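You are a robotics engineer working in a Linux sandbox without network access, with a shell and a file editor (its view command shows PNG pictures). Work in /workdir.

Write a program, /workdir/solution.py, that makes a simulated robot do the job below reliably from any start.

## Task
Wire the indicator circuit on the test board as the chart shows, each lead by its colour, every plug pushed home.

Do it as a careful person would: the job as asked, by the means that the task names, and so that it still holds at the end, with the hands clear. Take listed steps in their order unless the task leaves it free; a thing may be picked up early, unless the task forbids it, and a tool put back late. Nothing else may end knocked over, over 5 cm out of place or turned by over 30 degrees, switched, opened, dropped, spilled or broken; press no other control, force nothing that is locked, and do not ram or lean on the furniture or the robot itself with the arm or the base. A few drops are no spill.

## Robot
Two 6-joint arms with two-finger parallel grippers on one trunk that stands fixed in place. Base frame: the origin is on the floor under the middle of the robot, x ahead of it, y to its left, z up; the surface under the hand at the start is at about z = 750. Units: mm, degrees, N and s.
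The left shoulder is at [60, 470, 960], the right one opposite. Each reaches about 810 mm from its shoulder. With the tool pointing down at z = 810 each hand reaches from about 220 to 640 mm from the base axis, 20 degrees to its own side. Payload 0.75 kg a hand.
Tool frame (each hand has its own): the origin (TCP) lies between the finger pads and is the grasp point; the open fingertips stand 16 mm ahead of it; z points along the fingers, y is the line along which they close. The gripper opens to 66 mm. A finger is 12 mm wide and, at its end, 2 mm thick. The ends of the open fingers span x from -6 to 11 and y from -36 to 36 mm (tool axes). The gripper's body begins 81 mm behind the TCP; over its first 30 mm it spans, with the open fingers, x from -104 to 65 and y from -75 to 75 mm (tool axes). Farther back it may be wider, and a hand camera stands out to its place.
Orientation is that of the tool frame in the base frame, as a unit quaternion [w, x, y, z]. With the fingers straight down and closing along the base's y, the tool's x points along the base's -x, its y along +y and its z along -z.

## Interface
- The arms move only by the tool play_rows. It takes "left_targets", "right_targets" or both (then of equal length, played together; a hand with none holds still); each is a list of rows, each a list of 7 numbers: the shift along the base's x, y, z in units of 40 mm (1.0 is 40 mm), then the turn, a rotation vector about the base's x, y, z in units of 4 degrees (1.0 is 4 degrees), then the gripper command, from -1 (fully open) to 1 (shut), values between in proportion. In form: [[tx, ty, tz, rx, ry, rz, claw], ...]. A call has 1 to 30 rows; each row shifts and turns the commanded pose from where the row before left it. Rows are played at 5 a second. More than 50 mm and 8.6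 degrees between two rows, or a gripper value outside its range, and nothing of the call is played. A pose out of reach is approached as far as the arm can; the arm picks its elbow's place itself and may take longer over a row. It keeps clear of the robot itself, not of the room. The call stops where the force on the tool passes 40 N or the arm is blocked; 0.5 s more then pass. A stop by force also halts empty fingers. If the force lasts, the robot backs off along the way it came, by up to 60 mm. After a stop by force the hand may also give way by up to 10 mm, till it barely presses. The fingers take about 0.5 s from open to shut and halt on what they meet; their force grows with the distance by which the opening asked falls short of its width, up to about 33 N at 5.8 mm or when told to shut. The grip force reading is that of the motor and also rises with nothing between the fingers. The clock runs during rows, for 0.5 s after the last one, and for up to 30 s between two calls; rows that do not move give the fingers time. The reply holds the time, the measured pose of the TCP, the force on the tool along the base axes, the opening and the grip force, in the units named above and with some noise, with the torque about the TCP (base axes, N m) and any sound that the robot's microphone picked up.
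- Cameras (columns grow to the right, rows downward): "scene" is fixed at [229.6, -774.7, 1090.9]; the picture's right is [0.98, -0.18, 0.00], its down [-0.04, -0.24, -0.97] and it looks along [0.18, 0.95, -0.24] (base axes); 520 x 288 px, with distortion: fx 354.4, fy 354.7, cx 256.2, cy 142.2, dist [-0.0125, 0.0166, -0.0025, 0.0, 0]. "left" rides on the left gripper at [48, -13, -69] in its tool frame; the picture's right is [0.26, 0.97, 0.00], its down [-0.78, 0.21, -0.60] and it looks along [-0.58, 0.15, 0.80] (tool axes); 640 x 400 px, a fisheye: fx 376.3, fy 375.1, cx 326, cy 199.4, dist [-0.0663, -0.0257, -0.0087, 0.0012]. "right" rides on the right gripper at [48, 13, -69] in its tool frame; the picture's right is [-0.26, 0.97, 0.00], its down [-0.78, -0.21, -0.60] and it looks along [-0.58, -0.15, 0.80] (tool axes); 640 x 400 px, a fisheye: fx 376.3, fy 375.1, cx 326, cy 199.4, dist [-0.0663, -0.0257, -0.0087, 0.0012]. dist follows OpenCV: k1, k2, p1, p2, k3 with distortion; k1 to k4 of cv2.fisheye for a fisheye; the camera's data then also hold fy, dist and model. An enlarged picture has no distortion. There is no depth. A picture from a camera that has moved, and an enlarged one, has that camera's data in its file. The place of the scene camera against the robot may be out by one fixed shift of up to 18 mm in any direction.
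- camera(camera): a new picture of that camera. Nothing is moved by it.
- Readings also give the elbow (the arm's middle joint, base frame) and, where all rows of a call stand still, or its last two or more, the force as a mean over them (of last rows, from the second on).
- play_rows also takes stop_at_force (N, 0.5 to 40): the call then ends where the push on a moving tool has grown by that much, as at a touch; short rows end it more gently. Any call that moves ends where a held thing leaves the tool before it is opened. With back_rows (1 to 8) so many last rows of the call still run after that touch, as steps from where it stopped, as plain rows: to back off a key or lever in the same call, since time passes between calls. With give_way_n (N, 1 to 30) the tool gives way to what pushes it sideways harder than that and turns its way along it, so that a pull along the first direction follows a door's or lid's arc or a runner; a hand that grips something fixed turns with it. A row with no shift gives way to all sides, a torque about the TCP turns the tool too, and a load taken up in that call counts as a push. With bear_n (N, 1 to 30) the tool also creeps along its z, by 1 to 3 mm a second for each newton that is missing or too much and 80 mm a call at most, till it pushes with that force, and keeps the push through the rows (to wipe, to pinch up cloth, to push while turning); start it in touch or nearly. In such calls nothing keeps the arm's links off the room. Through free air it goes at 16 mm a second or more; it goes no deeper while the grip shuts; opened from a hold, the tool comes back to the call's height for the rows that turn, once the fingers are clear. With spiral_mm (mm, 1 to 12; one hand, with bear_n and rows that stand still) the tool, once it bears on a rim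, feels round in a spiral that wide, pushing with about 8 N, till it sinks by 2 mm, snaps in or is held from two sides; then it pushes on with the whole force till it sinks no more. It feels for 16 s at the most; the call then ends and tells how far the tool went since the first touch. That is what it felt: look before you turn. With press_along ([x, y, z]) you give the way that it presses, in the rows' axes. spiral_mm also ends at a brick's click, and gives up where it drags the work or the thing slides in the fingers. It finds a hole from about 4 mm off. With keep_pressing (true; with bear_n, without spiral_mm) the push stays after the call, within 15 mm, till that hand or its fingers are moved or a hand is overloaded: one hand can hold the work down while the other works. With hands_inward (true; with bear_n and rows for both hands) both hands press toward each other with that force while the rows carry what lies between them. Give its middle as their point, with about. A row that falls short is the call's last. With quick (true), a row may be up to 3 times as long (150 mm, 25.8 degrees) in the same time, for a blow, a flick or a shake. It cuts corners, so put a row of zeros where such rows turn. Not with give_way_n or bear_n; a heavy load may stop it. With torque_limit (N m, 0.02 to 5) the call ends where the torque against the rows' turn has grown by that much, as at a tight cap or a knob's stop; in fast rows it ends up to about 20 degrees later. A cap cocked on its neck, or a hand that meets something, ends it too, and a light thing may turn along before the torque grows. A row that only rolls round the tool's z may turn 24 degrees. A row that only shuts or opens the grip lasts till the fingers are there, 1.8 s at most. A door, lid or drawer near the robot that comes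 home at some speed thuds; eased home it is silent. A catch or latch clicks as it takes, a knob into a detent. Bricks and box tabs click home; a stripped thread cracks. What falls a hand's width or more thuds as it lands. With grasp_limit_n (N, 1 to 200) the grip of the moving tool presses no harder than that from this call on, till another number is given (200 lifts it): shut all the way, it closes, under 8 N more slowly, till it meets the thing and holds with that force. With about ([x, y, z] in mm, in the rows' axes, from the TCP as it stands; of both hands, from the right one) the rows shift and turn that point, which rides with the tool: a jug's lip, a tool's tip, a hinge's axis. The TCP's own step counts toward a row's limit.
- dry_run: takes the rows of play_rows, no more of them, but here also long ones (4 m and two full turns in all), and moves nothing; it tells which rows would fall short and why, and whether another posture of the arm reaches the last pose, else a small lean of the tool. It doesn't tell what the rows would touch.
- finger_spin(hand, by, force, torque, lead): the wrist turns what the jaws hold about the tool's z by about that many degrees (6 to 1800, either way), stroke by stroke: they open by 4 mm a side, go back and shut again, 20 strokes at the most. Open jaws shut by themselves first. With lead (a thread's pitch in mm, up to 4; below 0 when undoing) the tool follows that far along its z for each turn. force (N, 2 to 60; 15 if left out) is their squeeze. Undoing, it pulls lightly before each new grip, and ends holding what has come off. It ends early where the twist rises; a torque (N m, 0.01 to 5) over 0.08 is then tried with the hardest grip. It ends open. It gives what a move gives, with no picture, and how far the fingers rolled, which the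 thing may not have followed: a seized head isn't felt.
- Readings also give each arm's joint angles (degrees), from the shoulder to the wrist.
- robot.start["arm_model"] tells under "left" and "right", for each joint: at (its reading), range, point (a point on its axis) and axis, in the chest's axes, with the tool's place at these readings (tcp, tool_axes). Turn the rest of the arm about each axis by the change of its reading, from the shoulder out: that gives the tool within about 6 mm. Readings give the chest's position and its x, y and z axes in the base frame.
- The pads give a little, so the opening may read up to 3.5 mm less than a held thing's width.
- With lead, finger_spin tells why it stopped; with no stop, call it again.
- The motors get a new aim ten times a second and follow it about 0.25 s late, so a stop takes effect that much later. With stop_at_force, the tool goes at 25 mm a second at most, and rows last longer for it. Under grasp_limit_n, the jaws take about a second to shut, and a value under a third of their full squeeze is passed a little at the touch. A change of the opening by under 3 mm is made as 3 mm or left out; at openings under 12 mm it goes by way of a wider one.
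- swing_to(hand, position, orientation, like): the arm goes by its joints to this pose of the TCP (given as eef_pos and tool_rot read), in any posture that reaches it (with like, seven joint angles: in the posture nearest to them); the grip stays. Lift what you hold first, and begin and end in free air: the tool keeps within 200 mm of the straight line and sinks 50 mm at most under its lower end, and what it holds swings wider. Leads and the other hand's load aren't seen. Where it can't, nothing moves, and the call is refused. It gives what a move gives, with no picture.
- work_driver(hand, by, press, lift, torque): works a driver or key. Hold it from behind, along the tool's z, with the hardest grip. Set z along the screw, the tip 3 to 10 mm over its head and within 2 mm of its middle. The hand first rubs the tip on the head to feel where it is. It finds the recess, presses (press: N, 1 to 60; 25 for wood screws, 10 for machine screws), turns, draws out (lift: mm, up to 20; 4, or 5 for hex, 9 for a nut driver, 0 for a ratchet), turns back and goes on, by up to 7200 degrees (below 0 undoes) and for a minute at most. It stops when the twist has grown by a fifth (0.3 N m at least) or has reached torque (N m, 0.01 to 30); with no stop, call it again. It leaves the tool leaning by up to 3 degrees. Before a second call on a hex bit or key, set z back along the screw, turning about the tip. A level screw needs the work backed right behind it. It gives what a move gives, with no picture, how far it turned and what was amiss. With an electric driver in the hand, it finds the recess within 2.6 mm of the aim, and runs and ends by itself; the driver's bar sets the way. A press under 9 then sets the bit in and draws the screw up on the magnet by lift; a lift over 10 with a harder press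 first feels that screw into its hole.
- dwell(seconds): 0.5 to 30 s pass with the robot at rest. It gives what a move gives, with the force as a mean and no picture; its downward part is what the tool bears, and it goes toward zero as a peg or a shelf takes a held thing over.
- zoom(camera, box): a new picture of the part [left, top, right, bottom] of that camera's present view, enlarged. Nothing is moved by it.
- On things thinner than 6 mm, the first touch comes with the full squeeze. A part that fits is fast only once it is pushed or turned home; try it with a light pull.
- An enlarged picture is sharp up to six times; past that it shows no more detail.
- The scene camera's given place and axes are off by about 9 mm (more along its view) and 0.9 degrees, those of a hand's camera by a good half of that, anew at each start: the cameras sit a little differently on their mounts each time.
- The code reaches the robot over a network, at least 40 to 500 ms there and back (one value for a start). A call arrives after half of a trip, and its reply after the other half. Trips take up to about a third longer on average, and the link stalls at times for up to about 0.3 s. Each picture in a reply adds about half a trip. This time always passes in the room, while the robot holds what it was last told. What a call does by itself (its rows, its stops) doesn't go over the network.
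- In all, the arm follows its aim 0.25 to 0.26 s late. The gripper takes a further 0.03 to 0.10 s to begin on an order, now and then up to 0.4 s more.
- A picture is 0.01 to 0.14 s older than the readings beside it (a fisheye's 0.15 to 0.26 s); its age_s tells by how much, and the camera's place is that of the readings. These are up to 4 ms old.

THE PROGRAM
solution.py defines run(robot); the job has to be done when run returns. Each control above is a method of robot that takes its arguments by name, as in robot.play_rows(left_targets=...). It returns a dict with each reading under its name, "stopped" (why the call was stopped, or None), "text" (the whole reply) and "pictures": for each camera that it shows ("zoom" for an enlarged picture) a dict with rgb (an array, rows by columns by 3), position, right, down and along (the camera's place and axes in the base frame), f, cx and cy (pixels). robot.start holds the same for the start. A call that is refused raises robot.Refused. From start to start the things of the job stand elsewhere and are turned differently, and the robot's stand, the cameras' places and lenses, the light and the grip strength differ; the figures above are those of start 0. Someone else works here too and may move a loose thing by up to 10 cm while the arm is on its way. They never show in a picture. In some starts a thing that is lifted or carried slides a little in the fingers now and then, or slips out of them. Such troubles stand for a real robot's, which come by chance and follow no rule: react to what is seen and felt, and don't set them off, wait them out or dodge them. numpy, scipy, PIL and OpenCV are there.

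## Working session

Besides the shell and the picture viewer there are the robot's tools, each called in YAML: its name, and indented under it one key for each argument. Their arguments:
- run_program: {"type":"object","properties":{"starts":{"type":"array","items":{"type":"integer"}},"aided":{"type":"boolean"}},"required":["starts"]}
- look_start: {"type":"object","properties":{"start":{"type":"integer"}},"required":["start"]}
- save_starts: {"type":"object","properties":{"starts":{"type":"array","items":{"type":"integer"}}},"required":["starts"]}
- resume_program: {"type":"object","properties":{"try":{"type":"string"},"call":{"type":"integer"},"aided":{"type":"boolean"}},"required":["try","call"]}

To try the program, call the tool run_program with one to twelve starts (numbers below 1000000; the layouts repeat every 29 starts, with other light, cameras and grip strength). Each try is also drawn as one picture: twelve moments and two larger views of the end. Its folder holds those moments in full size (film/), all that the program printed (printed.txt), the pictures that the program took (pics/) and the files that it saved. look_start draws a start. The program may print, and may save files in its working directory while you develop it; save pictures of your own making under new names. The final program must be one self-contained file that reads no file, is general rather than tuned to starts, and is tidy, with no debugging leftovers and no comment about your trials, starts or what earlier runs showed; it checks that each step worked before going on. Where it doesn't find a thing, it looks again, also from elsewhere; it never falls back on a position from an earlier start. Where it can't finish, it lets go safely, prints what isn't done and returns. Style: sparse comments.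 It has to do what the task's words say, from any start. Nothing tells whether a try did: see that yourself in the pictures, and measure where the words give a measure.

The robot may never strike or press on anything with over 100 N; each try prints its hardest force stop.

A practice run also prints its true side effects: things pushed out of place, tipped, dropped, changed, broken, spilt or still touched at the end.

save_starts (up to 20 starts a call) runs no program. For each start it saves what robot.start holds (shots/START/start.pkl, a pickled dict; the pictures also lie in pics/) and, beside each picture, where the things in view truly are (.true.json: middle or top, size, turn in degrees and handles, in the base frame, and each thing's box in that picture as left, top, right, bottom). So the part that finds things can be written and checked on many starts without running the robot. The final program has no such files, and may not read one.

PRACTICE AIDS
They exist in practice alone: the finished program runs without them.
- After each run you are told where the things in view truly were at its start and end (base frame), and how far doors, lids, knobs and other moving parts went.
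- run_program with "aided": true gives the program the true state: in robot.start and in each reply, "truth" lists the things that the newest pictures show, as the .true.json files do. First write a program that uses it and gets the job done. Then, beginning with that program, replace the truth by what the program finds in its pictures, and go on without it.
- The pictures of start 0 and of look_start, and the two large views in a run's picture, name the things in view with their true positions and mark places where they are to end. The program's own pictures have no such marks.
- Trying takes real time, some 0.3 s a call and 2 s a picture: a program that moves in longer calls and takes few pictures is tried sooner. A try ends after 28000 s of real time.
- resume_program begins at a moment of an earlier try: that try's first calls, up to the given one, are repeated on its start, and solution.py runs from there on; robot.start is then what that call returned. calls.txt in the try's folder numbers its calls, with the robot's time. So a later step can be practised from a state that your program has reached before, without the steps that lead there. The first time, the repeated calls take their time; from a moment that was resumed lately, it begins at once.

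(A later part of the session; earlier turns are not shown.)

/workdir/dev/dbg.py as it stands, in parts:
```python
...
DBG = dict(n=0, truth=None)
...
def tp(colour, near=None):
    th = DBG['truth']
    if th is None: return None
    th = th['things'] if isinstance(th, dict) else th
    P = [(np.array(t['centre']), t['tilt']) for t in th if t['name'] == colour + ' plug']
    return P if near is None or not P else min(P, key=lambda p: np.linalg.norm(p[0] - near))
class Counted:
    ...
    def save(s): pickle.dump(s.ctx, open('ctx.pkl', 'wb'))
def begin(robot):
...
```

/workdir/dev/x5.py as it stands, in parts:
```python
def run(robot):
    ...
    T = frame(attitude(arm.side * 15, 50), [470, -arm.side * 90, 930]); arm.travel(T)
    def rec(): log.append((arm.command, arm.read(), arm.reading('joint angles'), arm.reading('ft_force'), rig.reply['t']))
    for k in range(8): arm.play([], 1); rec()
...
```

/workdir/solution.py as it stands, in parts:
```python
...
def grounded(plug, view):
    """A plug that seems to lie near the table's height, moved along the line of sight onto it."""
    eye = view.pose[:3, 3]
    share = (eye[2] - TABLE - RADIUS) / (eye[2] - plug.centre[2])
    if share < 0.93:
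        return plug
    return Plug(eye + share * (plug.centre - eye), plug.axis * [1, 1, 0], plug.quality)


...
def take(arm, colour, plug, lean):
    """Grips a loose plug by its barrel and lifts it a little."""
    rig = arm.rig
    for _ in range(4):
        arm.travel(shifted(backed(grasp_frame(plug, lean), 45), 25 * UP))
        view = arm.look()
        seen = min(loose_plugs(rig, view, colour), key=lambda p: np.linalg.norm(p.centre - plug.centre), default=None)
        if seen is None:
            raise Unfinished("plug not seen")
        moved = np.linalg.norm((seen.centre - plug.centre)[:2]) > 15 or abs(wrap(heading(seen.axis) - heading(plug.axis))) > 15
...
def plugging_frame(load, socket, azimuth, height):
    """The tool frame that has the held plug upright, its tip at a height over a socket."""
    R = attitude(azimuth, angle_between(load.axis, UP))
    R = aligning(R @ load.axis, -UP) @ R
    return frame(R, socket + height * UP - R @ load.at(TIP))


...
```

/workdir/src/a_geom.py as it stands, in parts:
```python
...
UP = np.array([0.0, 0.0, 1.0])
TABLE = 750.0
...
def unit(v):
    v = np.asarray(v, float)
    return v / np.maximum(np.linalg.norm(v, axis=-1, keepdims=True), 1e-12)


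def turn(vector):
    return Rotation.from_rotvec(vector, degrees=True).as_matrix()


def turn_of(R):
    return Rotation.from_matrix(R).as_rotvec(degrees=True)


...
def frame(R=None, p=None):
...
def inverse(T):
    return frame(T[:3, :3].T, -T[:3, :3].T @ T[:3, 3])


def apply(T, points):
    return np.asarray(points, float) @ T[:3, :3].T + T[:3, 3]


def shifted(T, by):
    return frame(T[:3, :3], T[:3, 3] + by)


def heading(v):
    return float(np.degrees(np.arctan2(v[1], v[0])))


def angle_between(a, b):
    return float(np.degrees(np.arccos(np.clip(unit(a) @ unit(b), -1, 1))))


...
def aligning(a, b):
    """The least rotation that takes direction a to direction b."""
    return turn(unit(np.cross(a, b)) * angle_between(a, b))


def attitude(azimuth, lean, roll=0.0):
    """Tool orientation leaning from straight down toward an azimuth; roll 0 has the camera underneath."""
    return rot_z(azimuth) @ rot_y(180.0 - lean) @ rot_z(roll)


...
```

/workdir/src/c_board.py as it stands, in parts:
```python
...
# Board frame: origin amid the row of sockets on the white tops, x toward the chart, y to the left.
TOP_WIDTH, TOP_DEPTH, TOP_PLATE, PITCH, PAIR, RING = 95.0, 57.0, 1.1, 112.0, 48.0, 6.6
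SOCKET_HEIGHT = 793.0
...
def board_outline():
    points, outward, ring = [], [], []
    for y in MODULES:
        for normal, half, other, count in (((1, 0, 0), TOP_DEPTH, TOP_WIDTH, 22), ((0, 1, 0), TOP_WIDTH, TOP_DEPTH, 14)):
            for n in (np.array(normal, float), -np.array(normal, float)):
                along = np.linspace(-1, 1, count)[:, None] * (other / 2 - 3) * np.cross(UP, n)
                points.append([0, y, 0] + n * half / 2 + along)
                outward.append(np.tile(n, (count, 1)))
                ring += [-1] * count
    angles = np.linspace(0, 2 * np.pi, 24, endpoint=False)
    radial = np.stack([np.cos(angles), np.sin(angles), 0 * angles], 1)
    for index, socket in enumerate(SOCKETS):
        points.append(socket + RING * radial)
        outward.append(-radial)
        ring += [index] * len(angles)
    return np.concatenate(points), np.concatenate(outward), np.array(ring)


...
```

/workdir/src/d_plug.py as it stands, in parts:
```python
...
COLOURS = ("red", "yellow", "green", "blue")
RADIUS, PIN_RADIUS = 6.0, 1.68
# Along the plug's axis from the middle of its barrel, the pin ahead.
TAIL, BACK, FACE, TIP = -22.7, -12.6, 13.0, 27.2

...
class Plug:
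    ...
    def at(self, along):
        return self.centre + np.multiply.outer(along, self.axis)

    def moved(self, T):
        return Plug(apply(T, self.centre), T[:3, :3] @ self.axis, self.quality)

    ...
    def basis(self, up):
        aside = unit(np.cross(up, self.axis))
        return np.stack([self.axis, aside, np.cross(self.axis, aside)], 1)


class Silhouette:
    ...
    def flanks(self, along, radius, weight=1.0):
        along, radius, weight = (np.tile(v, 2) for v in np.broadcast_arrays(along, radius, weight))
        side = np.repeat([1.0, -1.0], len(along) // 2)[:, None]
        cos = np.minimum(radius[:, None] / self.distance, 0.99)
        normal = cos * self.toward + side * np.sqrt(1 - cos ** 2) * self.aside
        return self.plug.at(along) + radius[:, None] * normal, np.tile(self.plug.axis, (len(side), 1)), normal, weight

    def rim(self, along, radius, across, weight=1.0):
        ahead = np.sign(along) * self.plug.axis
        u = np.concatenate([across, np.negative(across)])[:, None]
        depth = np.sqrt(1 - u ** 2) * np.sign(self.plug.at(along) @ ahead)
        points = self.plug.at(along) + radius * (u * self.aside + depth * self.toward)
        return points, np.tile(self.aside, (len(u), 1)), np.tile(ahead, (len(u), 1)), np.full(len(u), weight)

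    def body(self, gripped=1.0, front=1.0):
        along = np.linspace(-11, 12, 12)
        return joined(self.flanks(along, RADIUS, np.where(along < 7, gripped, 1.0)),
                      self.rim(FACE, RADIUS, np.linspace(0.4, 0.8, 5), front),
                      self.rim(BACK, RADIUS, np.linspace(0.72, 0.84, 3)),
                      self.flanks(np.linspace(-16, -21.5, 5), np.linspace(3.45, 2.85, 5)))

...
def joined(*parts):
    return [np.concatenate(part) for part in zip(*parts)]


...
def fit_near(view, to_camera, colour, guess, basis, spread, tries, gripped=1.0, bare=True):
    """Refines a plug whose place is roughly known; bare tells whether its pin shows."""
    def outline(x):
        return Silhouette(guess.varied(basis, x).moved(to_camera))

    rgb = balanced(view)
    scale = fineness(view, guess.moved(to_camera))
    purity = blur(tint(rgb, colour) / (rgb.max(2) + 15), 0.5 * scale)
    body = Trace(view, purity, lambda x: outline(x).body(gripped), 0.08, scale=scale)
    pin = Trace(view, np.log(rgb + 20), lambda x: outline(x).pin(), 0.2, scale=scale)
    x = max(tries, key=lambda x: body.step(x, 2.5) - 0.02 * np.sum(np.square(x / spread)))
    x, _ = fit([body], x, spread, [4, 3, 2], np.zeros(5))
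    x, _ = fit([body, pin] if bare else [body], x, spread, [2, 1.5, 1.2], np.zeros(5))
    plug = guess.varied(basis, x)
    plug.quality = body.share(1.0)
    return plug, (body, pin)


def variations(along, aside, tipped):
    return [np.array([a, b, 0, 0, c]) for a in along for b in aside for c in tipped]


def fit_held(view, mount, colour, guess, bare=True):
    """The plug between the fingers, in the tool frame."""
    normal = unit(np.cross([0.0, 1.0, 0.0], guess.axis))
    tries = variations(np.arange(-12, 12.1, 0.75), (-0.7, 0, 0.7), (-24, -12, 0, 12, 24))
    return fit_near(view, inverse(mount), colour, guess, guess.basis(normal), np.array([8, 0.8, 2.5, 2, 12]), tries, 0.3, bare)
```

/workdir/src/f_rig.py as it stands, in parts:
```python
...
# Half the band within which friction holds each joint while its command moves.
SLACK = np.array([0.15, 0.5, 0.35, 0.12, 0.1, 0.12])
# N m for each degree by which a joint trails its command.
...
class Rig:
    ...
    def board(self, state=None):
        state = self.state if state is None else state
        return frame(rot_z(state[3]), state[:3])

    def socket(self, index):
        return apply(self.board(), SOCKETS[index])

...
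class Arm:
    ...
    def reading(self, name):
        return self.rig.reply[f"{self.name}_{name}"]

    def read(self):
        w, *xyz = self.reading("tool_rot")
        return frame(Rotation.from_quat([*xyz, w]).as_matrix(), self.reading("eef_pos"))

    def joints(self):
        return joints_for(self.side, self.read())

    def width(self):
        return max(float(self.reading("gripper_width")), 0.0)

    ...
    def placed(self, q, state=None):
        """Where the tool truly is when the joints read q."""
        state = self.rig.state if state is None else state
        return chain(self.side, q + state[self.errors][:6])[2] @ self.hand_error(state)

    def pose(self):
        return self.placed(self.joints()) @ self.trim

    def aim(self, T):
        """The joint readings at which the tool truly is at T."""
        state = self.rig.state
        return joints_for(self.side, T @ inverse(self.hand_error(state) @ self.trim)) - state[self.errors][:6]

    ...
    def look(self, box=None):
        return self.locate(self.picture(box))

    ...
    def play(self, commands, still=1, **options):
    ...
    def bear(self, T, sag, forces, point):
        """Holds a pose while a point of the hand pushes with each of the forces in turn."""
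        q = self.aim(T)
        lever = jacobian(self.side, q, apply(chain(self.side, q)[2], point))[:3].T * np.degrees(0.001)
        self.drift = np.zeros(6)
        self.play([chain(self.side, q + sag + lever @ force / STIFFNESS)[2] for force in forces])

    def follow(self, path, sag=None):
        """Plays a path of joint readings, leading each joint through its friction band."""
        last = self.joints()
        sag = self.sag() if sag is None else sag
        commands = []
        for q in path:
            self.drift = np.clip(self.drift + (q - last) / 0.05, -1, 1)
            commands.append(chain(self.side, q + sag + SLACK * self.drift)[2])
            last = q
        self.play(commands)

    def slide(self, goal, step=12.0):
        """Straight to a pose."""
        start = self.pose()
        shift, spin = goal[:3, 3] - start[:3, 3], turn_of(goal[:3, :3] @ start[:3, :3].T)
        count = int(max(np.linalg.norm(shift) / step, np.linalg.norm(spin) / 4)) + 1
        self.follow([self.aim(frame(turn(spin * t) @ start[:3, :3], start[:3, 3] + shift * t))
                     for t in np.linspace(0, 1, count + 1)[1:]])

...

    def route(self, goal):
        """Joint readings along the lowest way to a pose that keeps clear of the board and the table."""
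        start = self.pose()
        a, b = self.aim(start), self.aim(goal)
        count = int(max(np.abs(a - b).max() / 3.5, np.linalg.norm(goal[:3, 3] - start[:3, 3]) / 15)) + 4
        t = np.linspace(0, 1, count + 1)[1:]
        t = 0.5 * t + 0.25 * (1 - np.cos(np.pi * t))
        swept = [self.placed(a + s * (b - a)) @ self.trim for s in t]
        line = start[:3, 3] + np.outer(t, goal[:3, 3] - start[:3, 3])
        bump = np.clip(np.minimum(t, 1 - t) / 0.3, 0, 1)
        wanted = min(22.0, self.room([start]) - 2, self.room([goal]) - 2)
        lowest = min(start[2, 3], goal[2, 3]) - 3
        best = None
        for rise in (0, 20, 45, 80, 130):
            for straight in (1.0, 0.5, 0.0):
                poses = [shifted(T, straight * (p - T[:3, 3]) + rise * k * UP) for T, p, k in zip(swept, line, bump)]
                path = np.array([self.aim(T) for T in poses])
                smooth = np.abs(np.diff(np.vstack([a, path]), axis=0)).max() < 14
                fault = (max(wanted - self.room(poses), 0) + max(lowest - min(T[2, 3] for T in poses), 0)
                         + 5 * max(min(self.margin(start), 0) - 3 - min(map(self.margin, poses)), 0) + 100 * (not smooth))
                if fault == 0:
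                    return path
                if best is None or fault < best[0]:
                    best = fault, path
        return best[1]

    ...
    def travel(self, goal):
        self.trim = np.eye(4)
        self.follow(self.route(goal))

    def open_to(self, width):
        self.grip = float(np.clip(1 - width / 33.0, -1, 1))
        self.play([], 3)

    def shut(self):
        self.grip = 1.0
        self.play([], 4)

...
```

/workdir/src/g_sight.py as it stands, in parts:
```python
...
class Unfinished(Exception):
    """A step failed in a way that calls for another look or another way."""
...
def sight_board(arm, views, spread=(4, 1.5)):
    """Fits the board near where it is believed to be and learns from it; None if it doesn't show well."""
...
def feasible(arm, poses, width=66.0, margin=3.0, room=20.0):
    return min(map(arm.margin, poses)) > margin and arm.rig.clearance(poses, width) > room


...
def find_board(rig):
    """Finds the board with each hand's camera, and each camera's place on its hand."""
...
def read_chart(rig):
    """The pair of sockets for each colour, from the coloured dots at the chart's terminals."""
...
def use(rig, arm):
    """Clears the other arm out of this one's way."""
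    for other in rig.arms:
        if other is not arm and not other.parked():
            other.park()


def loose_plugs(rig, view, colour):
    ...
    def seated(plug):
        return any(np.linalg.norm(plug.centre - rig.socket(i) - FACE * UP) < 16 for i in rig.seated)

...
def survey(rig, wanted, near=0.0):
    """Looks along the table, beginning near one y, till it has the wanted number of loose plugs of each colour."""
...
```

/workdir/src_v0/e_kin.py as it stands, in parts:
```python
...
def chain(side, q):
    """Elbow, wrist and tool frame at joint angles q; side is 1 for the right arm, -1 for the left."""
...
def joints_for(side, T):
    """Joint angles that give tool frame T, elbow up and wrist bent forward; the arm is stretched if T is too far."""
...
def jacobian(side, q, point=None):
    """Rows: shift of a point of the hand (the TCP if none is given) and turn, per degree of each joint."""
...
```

View /workdir/view/a.png

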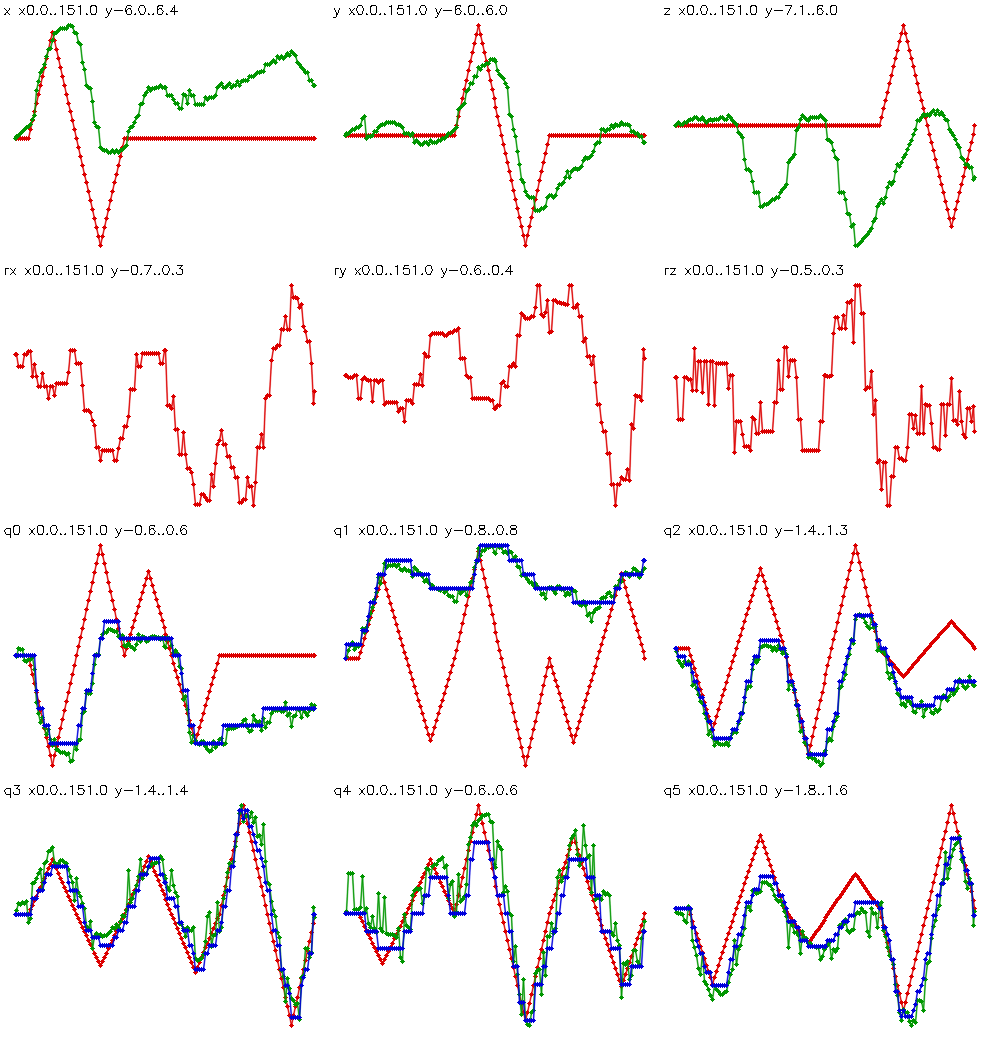

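```bash
cd /workdir && python3 - <<'E'
def sub(f,a,b):
    t=open(f).read(); assert a in t,(f,a); open(f,'w').write(t.replace(a,b,1))
sub('src/c_board.py','95.0, 57.0, 1.1, 112.0, 48.0, 6.6','94.6, 56.6, 1.2, 112.0, 48.0, 6.6')
sub('src/c_board.py','points.append(socket + RING * radial)','points.append(socket + RING * radial + 0.25 * UP)')
sub('src/d_plug.py','RADIUS, PIN_RADIUS = 6.0, 1.68','RADIUS, PIN_RADIUS = 6.1, 1.68')
sub('src/d_plug.py','-22.7, -12.6, 13.0, 27.2','-23.5, -13.3, 13.1, 27.1')
sub('src/d_plug.py','''        return joined(self.flanks(along, RADIUS, np.where(along < 7, gripped, 1.0)),
                      self.rim(FACE, RADIUS, np.linspace(0.4, 0.8, 5), front),
                      self.rim(BACK, RADIUS, np.linspace(0.72, 0.84, 3)),
                      self.flanks(np.linspace(-16, -21.5, 5), np.linspace(3.45, 2.85, 5)))''','''        return joined(self.flanks(along, RADIUS, np.where(np.abs(along) < 9, gripped, 1.0)),
                      self.rim(FACE, RADIUS, np.linspace(0.4, 0.8, 5), front),
                      self.rim(BACK, RADIUS, np.linspace(0.72, 0.84, 3)),
                      self.flanks(np.linspace(-16, -22.5, 5), np.linspace(3.58, 2.83, 5)))''')
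sub('src/d_plug.py','along = np.linspace(-11, 12, 12)','along = np.linspace(-11.7, 12.2, 12)')
sub('src/d_plug.py','outline(x).body(gripped), 0.08','outline(x).body(gripped, 1.0 if bare else 0.3), 0.08')
sub('src/f_rig.py','SLACK = np.array([0.15, 0.5, 0.35, 0.12, 0.1, 0.12])','SLACK = np.array([0.1, 0.55, 0.42, 0.1, 0.05, 0.15])')
sub('src/f_rig.py','self.drift + (q - last) / 0.05','self.drift + (q - last) / 0.15')
t=open('src/f_rig.py').read()
a=t.index('    def slide('); b=t.index('    def route(')
t=t[:a]+'''    def slide(self, goal, sag=None):
        """Straight to a pose."""
        start = self.pose()
        shift, spin = goal[:3, 3] - start[:3, 3], turn_of(goal[:3, :3] @ start[:3, :3].T)
        count = int(max(np.linalg.norm(shift) / 10, np.linalg.norm(spin) / 4)) + 1
        self.follow([self.aim(frame(turn(spin * t) @ start[:3, :3], start[:3, 3] + shift * t))
                     for t in np.linspace(0, 1, count + 1)[1:]], sag)

    def steer(self, point, aside, down):
        """Moves a point of the hand aside by the wrist, which has little friction, and down by the whole arm."""
        J = jacobian(self.side, self.joints(), apply(self.read(), point))
        change = np.zeros(6)
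        change[3:] = np.linalg.lstsq(np.vstack([J[:2, 3:], 0.5 * J[3:, 3:]]), np.r_[aside[:2], 0, 0, 0], rcond=None)[0]
        sinking = np.linalg.solve(J, [0, 0, -max(down + J[2] @ change, 0), 0, 0, 0])
        self.drift = np.clip(self.drift + sinking / (SLACK + 0.05), -1, 1)
        self.play([chain(self.side, joints_for(self.side, self.command) + change + sinking)[2]])

    def lower(self, point, target, within=0.4):
        """Brings a point of the hand down onto a place in the air."""
        for _ in range(9):
            miss = target - apply(self.pose(), point)
            if np.linalg.norm(miss[:2]) < within and miss[2] > -0.8:
                break
            self.steer(point, np.clip(miss, -2, 2), min(-0.8 * miss[2], 5.0))

'''+t[b:]
open('src/f_rig.py','w').write(t)
E
cat > src/h_hand.py <<'E'
from g_sight import *

# ---------------------------------------------------------------- taking a plug

# The middle of a gripped barrel in the tool frame.
PAD = np.array([2.3, 0.0, 10.9])
NARROW = 24.0
CLOSE_UP = [200, 0, 460, 260]


def grasp_frame(plug, lean):
    R = attitude(heading(plug.axis), lean, 180)
    return frame(R, plug.centre - R @ PAD)


def gripped(lean):
    return Plug(PAD, [np.cos(np.radians(lean)), 0.0, np.sin(np.radians(lean))])


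def hovering(T):
    return shifted(T, 25 * UP - 45 * T[:3, 2])


def can_grasp(arm, plug, lean):
    T = grasp_frame(plug, lean)
    return (feasible(arm, [T, shifted(T, 15 * UP), shifted(T, 35 * UP)], NARROW, 2.0, 2.0)
            and feasible(arm, [hovering(T)], NARROW, 1.0, 8.0))


def grounded(plug, view):
    """A plug that seems to lie near the table's height, moved along the line of sight onto it."""
    eye = view.pose[:3, 3]
    share = (eye[2] - TABLE - RADIUS) / (eye[2] - plug.centre[2])
    if share > 1.07:
        return plug
    return Plug(eye + share * (plug.centre - eye), plug.axis * [1, 1, 0], plug.quality)


def look_closely(arm, colour, plug):
    view = arm.look(CLOSE_UP)
    tries = variations(np.arange(-7, 7.1), np.arange(-7, 7.1), (0,))
    return fit_near(view, inverse(view.pose), colour, plug, plug.basis(UP), np.array([8, 8, 4, 12, 8]), tries)[0]


def see_load(arm, colour, view, bare=True):
    arm.load = fit_held(view, arm.mount, colour, arm.load, bare)[0]


def touch_down(arm, point, floor):
    """Lowers the hand until it rests on something or a point of it is down at a floor; tells whether it rests."""
    stalls = 0
    for _ in range(14):
        height = apply(arm.pose(), point)[2]
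        if height < floor:
            return False
        arm.steer(point, np.zeros(2), 2.0)
        stalls = stalls + 1 if height - apply(arm.pose(), point)[2] < 0.5 else 0
        if stalls == 2:
            break
    return True


def take(arm, colour, plug, lean):
    """Grips a loose plug by its barrel and lifts it a little."""
    rig = arm.rig
    use(rig, arm)
    arm.open_to(66)
    arm.travel(hovering(grasp_frame(plug, lean)))
    seen = min(loose_plugs(rig, arm.look(), colour), key=lambda p: np.linalg.norm(p.centre - plug.centre), default=None)
    if seen is None or np.linalg.norm((seen.centre - plug.centre)[:2]) > 35 or angle_between(seen.axis, plug.axis) > 35:
        raise Unfinished(f"a {colour} plug is no longer where it was")
    plug = seen
    log('seen', seen.centre, seen.axis, round(seen.quality, 2), tp(colour, seen.centre))
    arm.open_to(NARROW)
    for height in (26, 14):
        arm.slide(shifted(grasp_frame(plug, lean), height * UP))
        plug = look_closely(arm, colour, plug)
        log('close', plug.centre, plug.axis, round(plug.quality, 2))
    arm.lower(PAD, plug.centre + 4 * UP, 0.8)
    sag = arm.sag()
    touch_down(arm, PAD, plug.centre[2] - 4)
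    log('down', apply(arm.pose(), PAD) - plug.centre, arm.reading('ft_force'))
    arm.shut()
    arm.load = gripped(lean)
    arm.slide(shifted(arm.pose(), 30 * UP), sag)
    see_load(arm, colour, arm.look(CLOSE_UP))
    log('held', arm.width(), arm.load.centre, round(angle_between(arm.load.axis, UP), 1), round(arm.load.quality, 2))
    if abs(arm.width() - 11) > 1.5 or arm.load.quality < 0.5:
        raise Unfinished(f"the grip on a {colour} plug failed")


def let_go(arm, away):
    arm.open_to(NARROW + 2)
    arm.load = None
    arm.slide(shifted(arm.pose(), away))


def lay_down(arm, plug, lean):
    """Lays the held plug on the table."""
    T = grasp_frame(plug, lean)
    arm.travel(shifted(T, 25 * UP))
    arm.slide(shifted(T, 6 * UP))
    touch_down(arm, PAD, plug.centre[2] - 5)
    let_go(arm, 45 * UP)


# ---------------------------------------------------------------- plugging in

def plugging_frame(load, socket, azimuth, height):
    """The tool frame that has the held plug upright, its tip at a height over a socket."""
    R = attitude(azimuth, angle_between(load.axis, UP))
    R = aligning(R @ load.axis, -UP) @ R
    return frame(R, socket + height * UP - R @ load.at(TIP))


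def retreat(T):
    return 12 * UP - 45 * unit(T[:3, 2] * [1, 1, 0])


def plugging_azimuth(arm, load, index):
    """The handiest way to face a socket with a held plug; None if this arm can't."""
    rig = arm.rig
    for azimuth in sorted(range(-30, 56, 5), key=lambda a: abs(a - 8)):
        azimuth = azimuth * arm.side + rig.state[3]
        home = plugging_frame(load, rig.socket(index), azimuth, FACE - TIP)
        if feasible(arm, [home, shifted(home, 45 * UP), shifted(home, retreat(home))], NARROW, 3.0, 1.5):
            return azimuth
    return None


def take_bearings(arm, colour, bare=True):
    """Looks at the board and the held plug and gives the plug's place; the hand is then reckoned from this look."""
    rig = arm.rig
    views = [arm.look(), arm.look(CLOSE_UP)]
    sighting = sight_board(arm, views)
    if sighting is not None:
        arm.trim = inverse(arm.placed(arm.joints())) @ rig.board() @ inverse(arm.mount @ sighting.frame)
    see_load(arm, colour, views[1], bare)
    report(arm, colour, sighting)
    return arm.load.moved(arm.pose())


def line_up(arm, colour, index, azimuth, offset):
    """Brings the pin's tip just over a socket."""
    rig = arm.rig
    for height in (15, 8):
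        arm.slide(plugging_frame(arm.load, rig.socket(index) + offset, azimuth, height))
        take_bearings(arm, colour)
    for _ in range(3):
        arm.lower(arm.load.at(TIP), rig.socket(index) + offset + 2.5 * UP)
        plug = take_bearings(arm, colour)
        if np.linalg.norm((plug.at(TIP) - rig.socket(index) - offset)[:2]) < 0.6:
            break


def press_home(arm, colour, index, offset, sag):
    """Pushes straight down with a slight rocking till the barrel rests on the socket; gives the plug's place."""
    rig = arm.rig
    R = arm.pose()[:3, :3]
    ahead = unit(R[:, 2] * [1, 1, 0])
    plug = take_bearings(arm, colour, False)
    aside, force, stalls = np.zeros(3), 8.0, 0
    for _ in range(22):
        gap = plug.at(FACE)[2] - rig.socket(index)[2]
        if gap < 1.2 and force > 12 and stalls or gap > 12 and stalls >= 2:
            break
        sway = (0, -1.3, 1.3, -2.6, 2.6)[min(stalls // 3, 4)] * ahead
        miss = (rig.socket(index) + offset + sway - plug.centre) * [1, 1, 0]
        aside = np.clip(0.7 * aside + 3.0 * miss, -9, 9) if gap < 12 else aside
        force = min(max(force + 3, 12), 18) if gap < 12 else 8.0
        rocking = [s * ahead for s in (0, 5, 5, 0, -5, -5, 0)]
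        T = frame(R, plug.centre - R @ arm.load.centre)
        arm.bear(T, sag, [aside + push - force * UP for push in rocking], arm.load.at(FACE + min(gap, 7)))
        log(f'F{force:.0f}', aside[:2].round(1), end=' ')
        plug = take_bearings(arm, colour, False)
        stalls = stalls + 1 if gap - (plug.at(FACE)[2] - rig.socket(index)[2]) < 0.4 else 0
    arm.bear(arm.pose(), sag, [-4 * UP, np.zeros(3)], PAD)
    return plug


def plug_in(arm, colour, index):
    """Pushes the held plug home in a socket and lets go."""
    rig = arm.rig
    azimuth = plugging_azimuth(arm, arm.load, index)
    if azimuth is None:
        raise Unfinished(f"a {colour} plug sits awkwardly in the fingers")
    DBG['i'] = index
    arm.travel(plugging_frame(arm.load, rig.socket(index), azimuth, 30))
    take_bearings(arm, colour)
    offset = np.zeros(3)
    for _ in range(5):
        line_up(arm, colour, index, azimuth, offset)
        sag = arm.sag()
        touch_down(arm, arm.load.at(TIP), rig.socket(index)[2] - 6)
        plug = press_home(arm, colour, index, offset, sag)
        gap = plug.at(FACE)[2] - rig.socket(index)[2]
        if gap < 1.2:
            rig.seated[index] = colour
            let_go(arm, retreat(arm.pose()))
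            return
        if gap > 12:
            sight = plug.at(TIP) - (arm.pose() @ arm.mount)[:3, 3]
            offset = np.clip(sight * (plug.at(TIP)[2] - rig.socket(index)[2]) / sight[2], -3, 3) * [1, 1, 0]
            log('rim', offset)
        for pull in (4, 9, 14, 18):
            if apply(arm.pose(), arm.load.at(TIP))[2] > rig.socket(index)[2] - 4:
                break
            arm.bear(arm.pose(), sag, [pull * UP], PAD)
        arm.slide(shifted(arm.pose(), 22 * UP), sag)
        take_bearings(arm, colour)
    raise Unfinished(f"a {colour} plug would not go into its socket")
E
cat > src/i_job.py <<'E'
from h_hand import *

# ---------------------------------------------------------------- planning

LEANS = (38, 34, 30, 26)
# How far from its socket a lead reaches across the table.
SPAN = 300.0


def direct_way(rig, plug, index):
    """The cheapest (cost, arm, lean) that takes a loose plug straight to a socket; None if there is none."""
    ways = []
    for arm in rig.arms:
        for lean in LEANS:
            if can_grasp(arm, plug, lean):
                azimuth = plugging_azimuth(arm, gripped(lean), index)
                if azimuth is not None:
                    ways.append((0.3 * (LEANS[0] - lean) + 0.1 * abs(azimuth - 8 * arm.side), arm, lean))
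                break
    return min(ways, key=lambda way: way[0], default=None)


def dragged(plug, socket):
    """Where a plug is likely to lie once the other end of its lead is in a socket."""
    out = (plug.centre - socket) * [1, 1, 0]
    if np.linalg.norm(out) < SPAN:
        return plug
    return Plug(plug.centre - out + SPAN * unit(out), out)


def relaying_way(rig, plug, indices, anchor, others):
    """The cheapest (cost, arm, lean, place) that lays a plug where it can be taken straight to one of the sockets."""
    grasps = [(arm, lean) for arm in rig.arms for lean in (30, 20, 10, 0, -10, -20) if can_grasp(arm, plug, lean)]
    places = []
    for x in np.arange(-230, -109, 30):
        for y in np.arange(-300, 301, 30):
            spot = apply(rig.board(), [x, y, TABLE + RADIUS - SOCKET_HEIGHT])
            out = (spot - anchor) * [1, 1, 0]
            crowd = min((np.linalg.norm(spot - other.centre) for other in others), default=100.0)
            stretch = np.linalg.norm(out) - (SPAN - 40 if anchor[2] > TABLE + 30 else 380)
            if crowd > 45 and abs(stretch) < 70:
                places.append((0.01 * np.linalg.norm(spot - plug.centre) + 0.03 * abs(stretch), Plug(spot, out)))
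    best = None
    for cost, place in sorted(places, key=lambda entry: entry[0]):
        if best is not None and cost > best[0]:
            break
        grasp = next((grasp for grasp in grasps if can_grasp(grasp[0], place, grasp[1])), None)
        onward = grasp and min((way[0] for way in (direct_way(rig, place, i) for i in indices) if way), default=None)
        if onward is not None and (best is None or cost + 2 * onward < best[0]):
            best = (cost + 2 * onward, *grasp, place)
    return best


def first_moves(rig, colour, pair, plugs):
    """Ways (cost, plug, socket, arm, lean) to put one end of a loose lead in so that the other stays handy."""
    moves = []
    for plug, other in (plugs, plugs[::-1]):
        for index, second in (pair, pair[::-1]):
            way = direct_way(rig, plug, index)
            if way is None:
                continue
            span = np.linalg.norm((other.centre - rig.socket(index))[:2])
            left = dragged(other, rig.socket(index))
            onward = direct_way(rig, left, second)
            cost = way[0] + (8 if onward is None else onward[0]) + 0.08 * max(240 - span, 0) + 0.01 * max(span - SPAN, 0)
            cost += 0.3 * max(apply(inverse(rig.board()), left.centre)[0] + 85, 0)
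            moves.append((cost, plug, index, *way[1:]))
    return moves


def wire(rig, chart, colour, known):
    pair = chart[colour]
    for _ in range(8):
        free = [index for index in pair if index not in rig.seated]
        if not free:
            return
        if colour not in known:
            known.update(survey(rig, {colour: len(free)}, rig.hint))
        plugs = known.pop(colour)
        others = [plug for group in known.values() for plug in group]
        if len(plugs) < len(free):
            raise Unfinished('not found')
        if len(free) == 2:
            moves = first_moves(rig, colour, pair, plugs)
        else:
            way = direct_way(rig, plugs[0], free[0])
            moves = [(way[0], plugs[0], free[0], *way[1:])] if way else []
        try:
            if moves:
                cost, plug, index, arm, lean = min(moves, key=lambda move: move[0])
                log('==', colour, plug.centre.round(), round(heading(plug.axis)), index, arm.name, lean, round(cost, 1), rig.robot.n)
                for other in plugs:
                    if other is not plug:
                        rig.hint = dragged(other, rig.socket(index)).centre[1]
                take(arm, colour, plug, lean)
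                plug_in(arm, colour, index)
            else:
                anchors = [plugs[1].centre, plugs[0].centre] if len(free) == 2 else [rig.socket(sum(pair) - free[0])]
                ways = [(relaying_way(rig, plug, free, anchor, others), plug) for plug, anchor in zip(plugs, anchors)]
                (cost, arm, lean, place), plug = min((way for way in ways if way[0]), key=lambda way: way[0][0])
                log('== relay', colour, plug.centre.round(), round(heading(plug.axis)), arm.name, lean, place.centre.round(), round(heading(place.axis)), rig.robot.n)
                take(arm, colour, plug, lean)
                lay_down(arm, place, lean)
                rig.hint = place.centre[1]
        except (Unfinished, Stopped) as trouble:
            log('!!', trouble)
            raise


def run(robot):
    rig = begin(robot)
    try:
        find_board(rig)
        chart = read_chart(rig)
        known = survey(rig, {colour: 2 for colour in COLOURS})
        rig.hint = 0
        for colour in ('blue', 'red', 'green', 'yellow'):
            wire(rig, chart, colour, known)
    except (Unfinished, Stopped) as trouble:
        print(trouble)
    finally:
        finish(rig)
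E
cat >> dev/dbg.py <<'E'
LOG = []
def log(*a, end='\n'):
    LOG.append(' '.join(map(str, a)) + end)
    if str(a[0])[:2] in ('==', '!!') and globals().get('ECHO'): print(*a)
def report(arm, colour, s):
    p = arm.load.moved(arm.pose()); o = arm.rig.socket(DBG['i']); t = tp(colour, p.centre)
    log(DBG['n'], f'c{arm.rig.robot.n}', 'tip', (p.at(TIP) - o).round(1), 'mid', (p.centre - o)[:2].round(1), 'load', arm.load.centre.round(1), round(angle_between(arm.load.axis, UP), 1), round(arm.load.quality, 2),
        s and f'{s.matched:.0f}/{s.expected:.0f}', t and (t[0].astype(int).tolist(), t[1]))
def finish(rig):
    rig.robot.save(); open('log.txt', 'w').write(''.join(LOG)); print('seated', sorted(rig.seated))
E
python3 dev/build.py i dev/dbg.py && python3 -c "import solution"
```

```text
(no output)
```

run_program:
  starts: [0]
  aided: true

```text
start 0: the program ran to its end; ended at 641 s after 502 calls; force stops 0; side effects: tb green lead a is still touched; picture: runs/024_start0/film.png
truly, at the start (base frame, mm): red lead middle [376.0, -19.0, 753.0]; red plug middle [369.0, 161.0, 756.0], turned 7.0 degrees; red plug middle [354.0, -197.0, 756.0], turned -10.0 degrees; yellow lead middle [274.0, -49.0, 753.0]; yellow plug middle [256.0, 130.0, 756.0], turned 8.0 degrees; yellow plug middle [262.0, -228.0, 756.0], turned -7.0 degrees; blue lead middle [423.0, 84.0, 753.0]; blue plug middle [377.0, 258.0, 756.0], turned 17.0 degrees; blue plug middle [440.0, -95.0, 756.0], turned 2.0 degrees; green lead middle [337.0, 10.0, 753.0]; green plug middle [336.0, 190.0, 756.0], turned 4.0 degrees; green plug middle [308.0, -167.0, 756.0], turned -11.0 degrees
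truly, at the end (base frame, mm): red lead middle [501.0, 44.0, 871.0]; red plug middle [523.0, 162.0, 804.0], turned 54.0 degrees; red plug middle [523.0, -62.0, 804.0], turned 15.0 degrees; yellow lead middle [274.0, -49.0, 753.0]; yellow plug middle [256.0, 130.0, 756.0], turned 8.0 degrees; yellow plug middle [262.0, -228.0, 756.0], turned -7.0 degrees; blue lead middle [519.0, -77.0, 851.0]; blue plug middle [523.0, -222.0, 804.0], turned 90.0 degrees; blue plug middle [523.0, 50.0, 804.0], turned -3.0 degrees; green lead middle [451.0, 97.0, 820.0]; green plug middle [321.0, 199.0, 785.0], turned 51.0 degrees; green plug middle [523.0, 2.0, 804.0], turned -5.0 degrees
truly, parts that move: rear wheel turns from 0 (shut) to 360 (open) degrees: 0 at the start, 0 to 0 on the way, 0 at the end
the grip on a green plug failed
seated [0, 2, 3, 4, 7]
```

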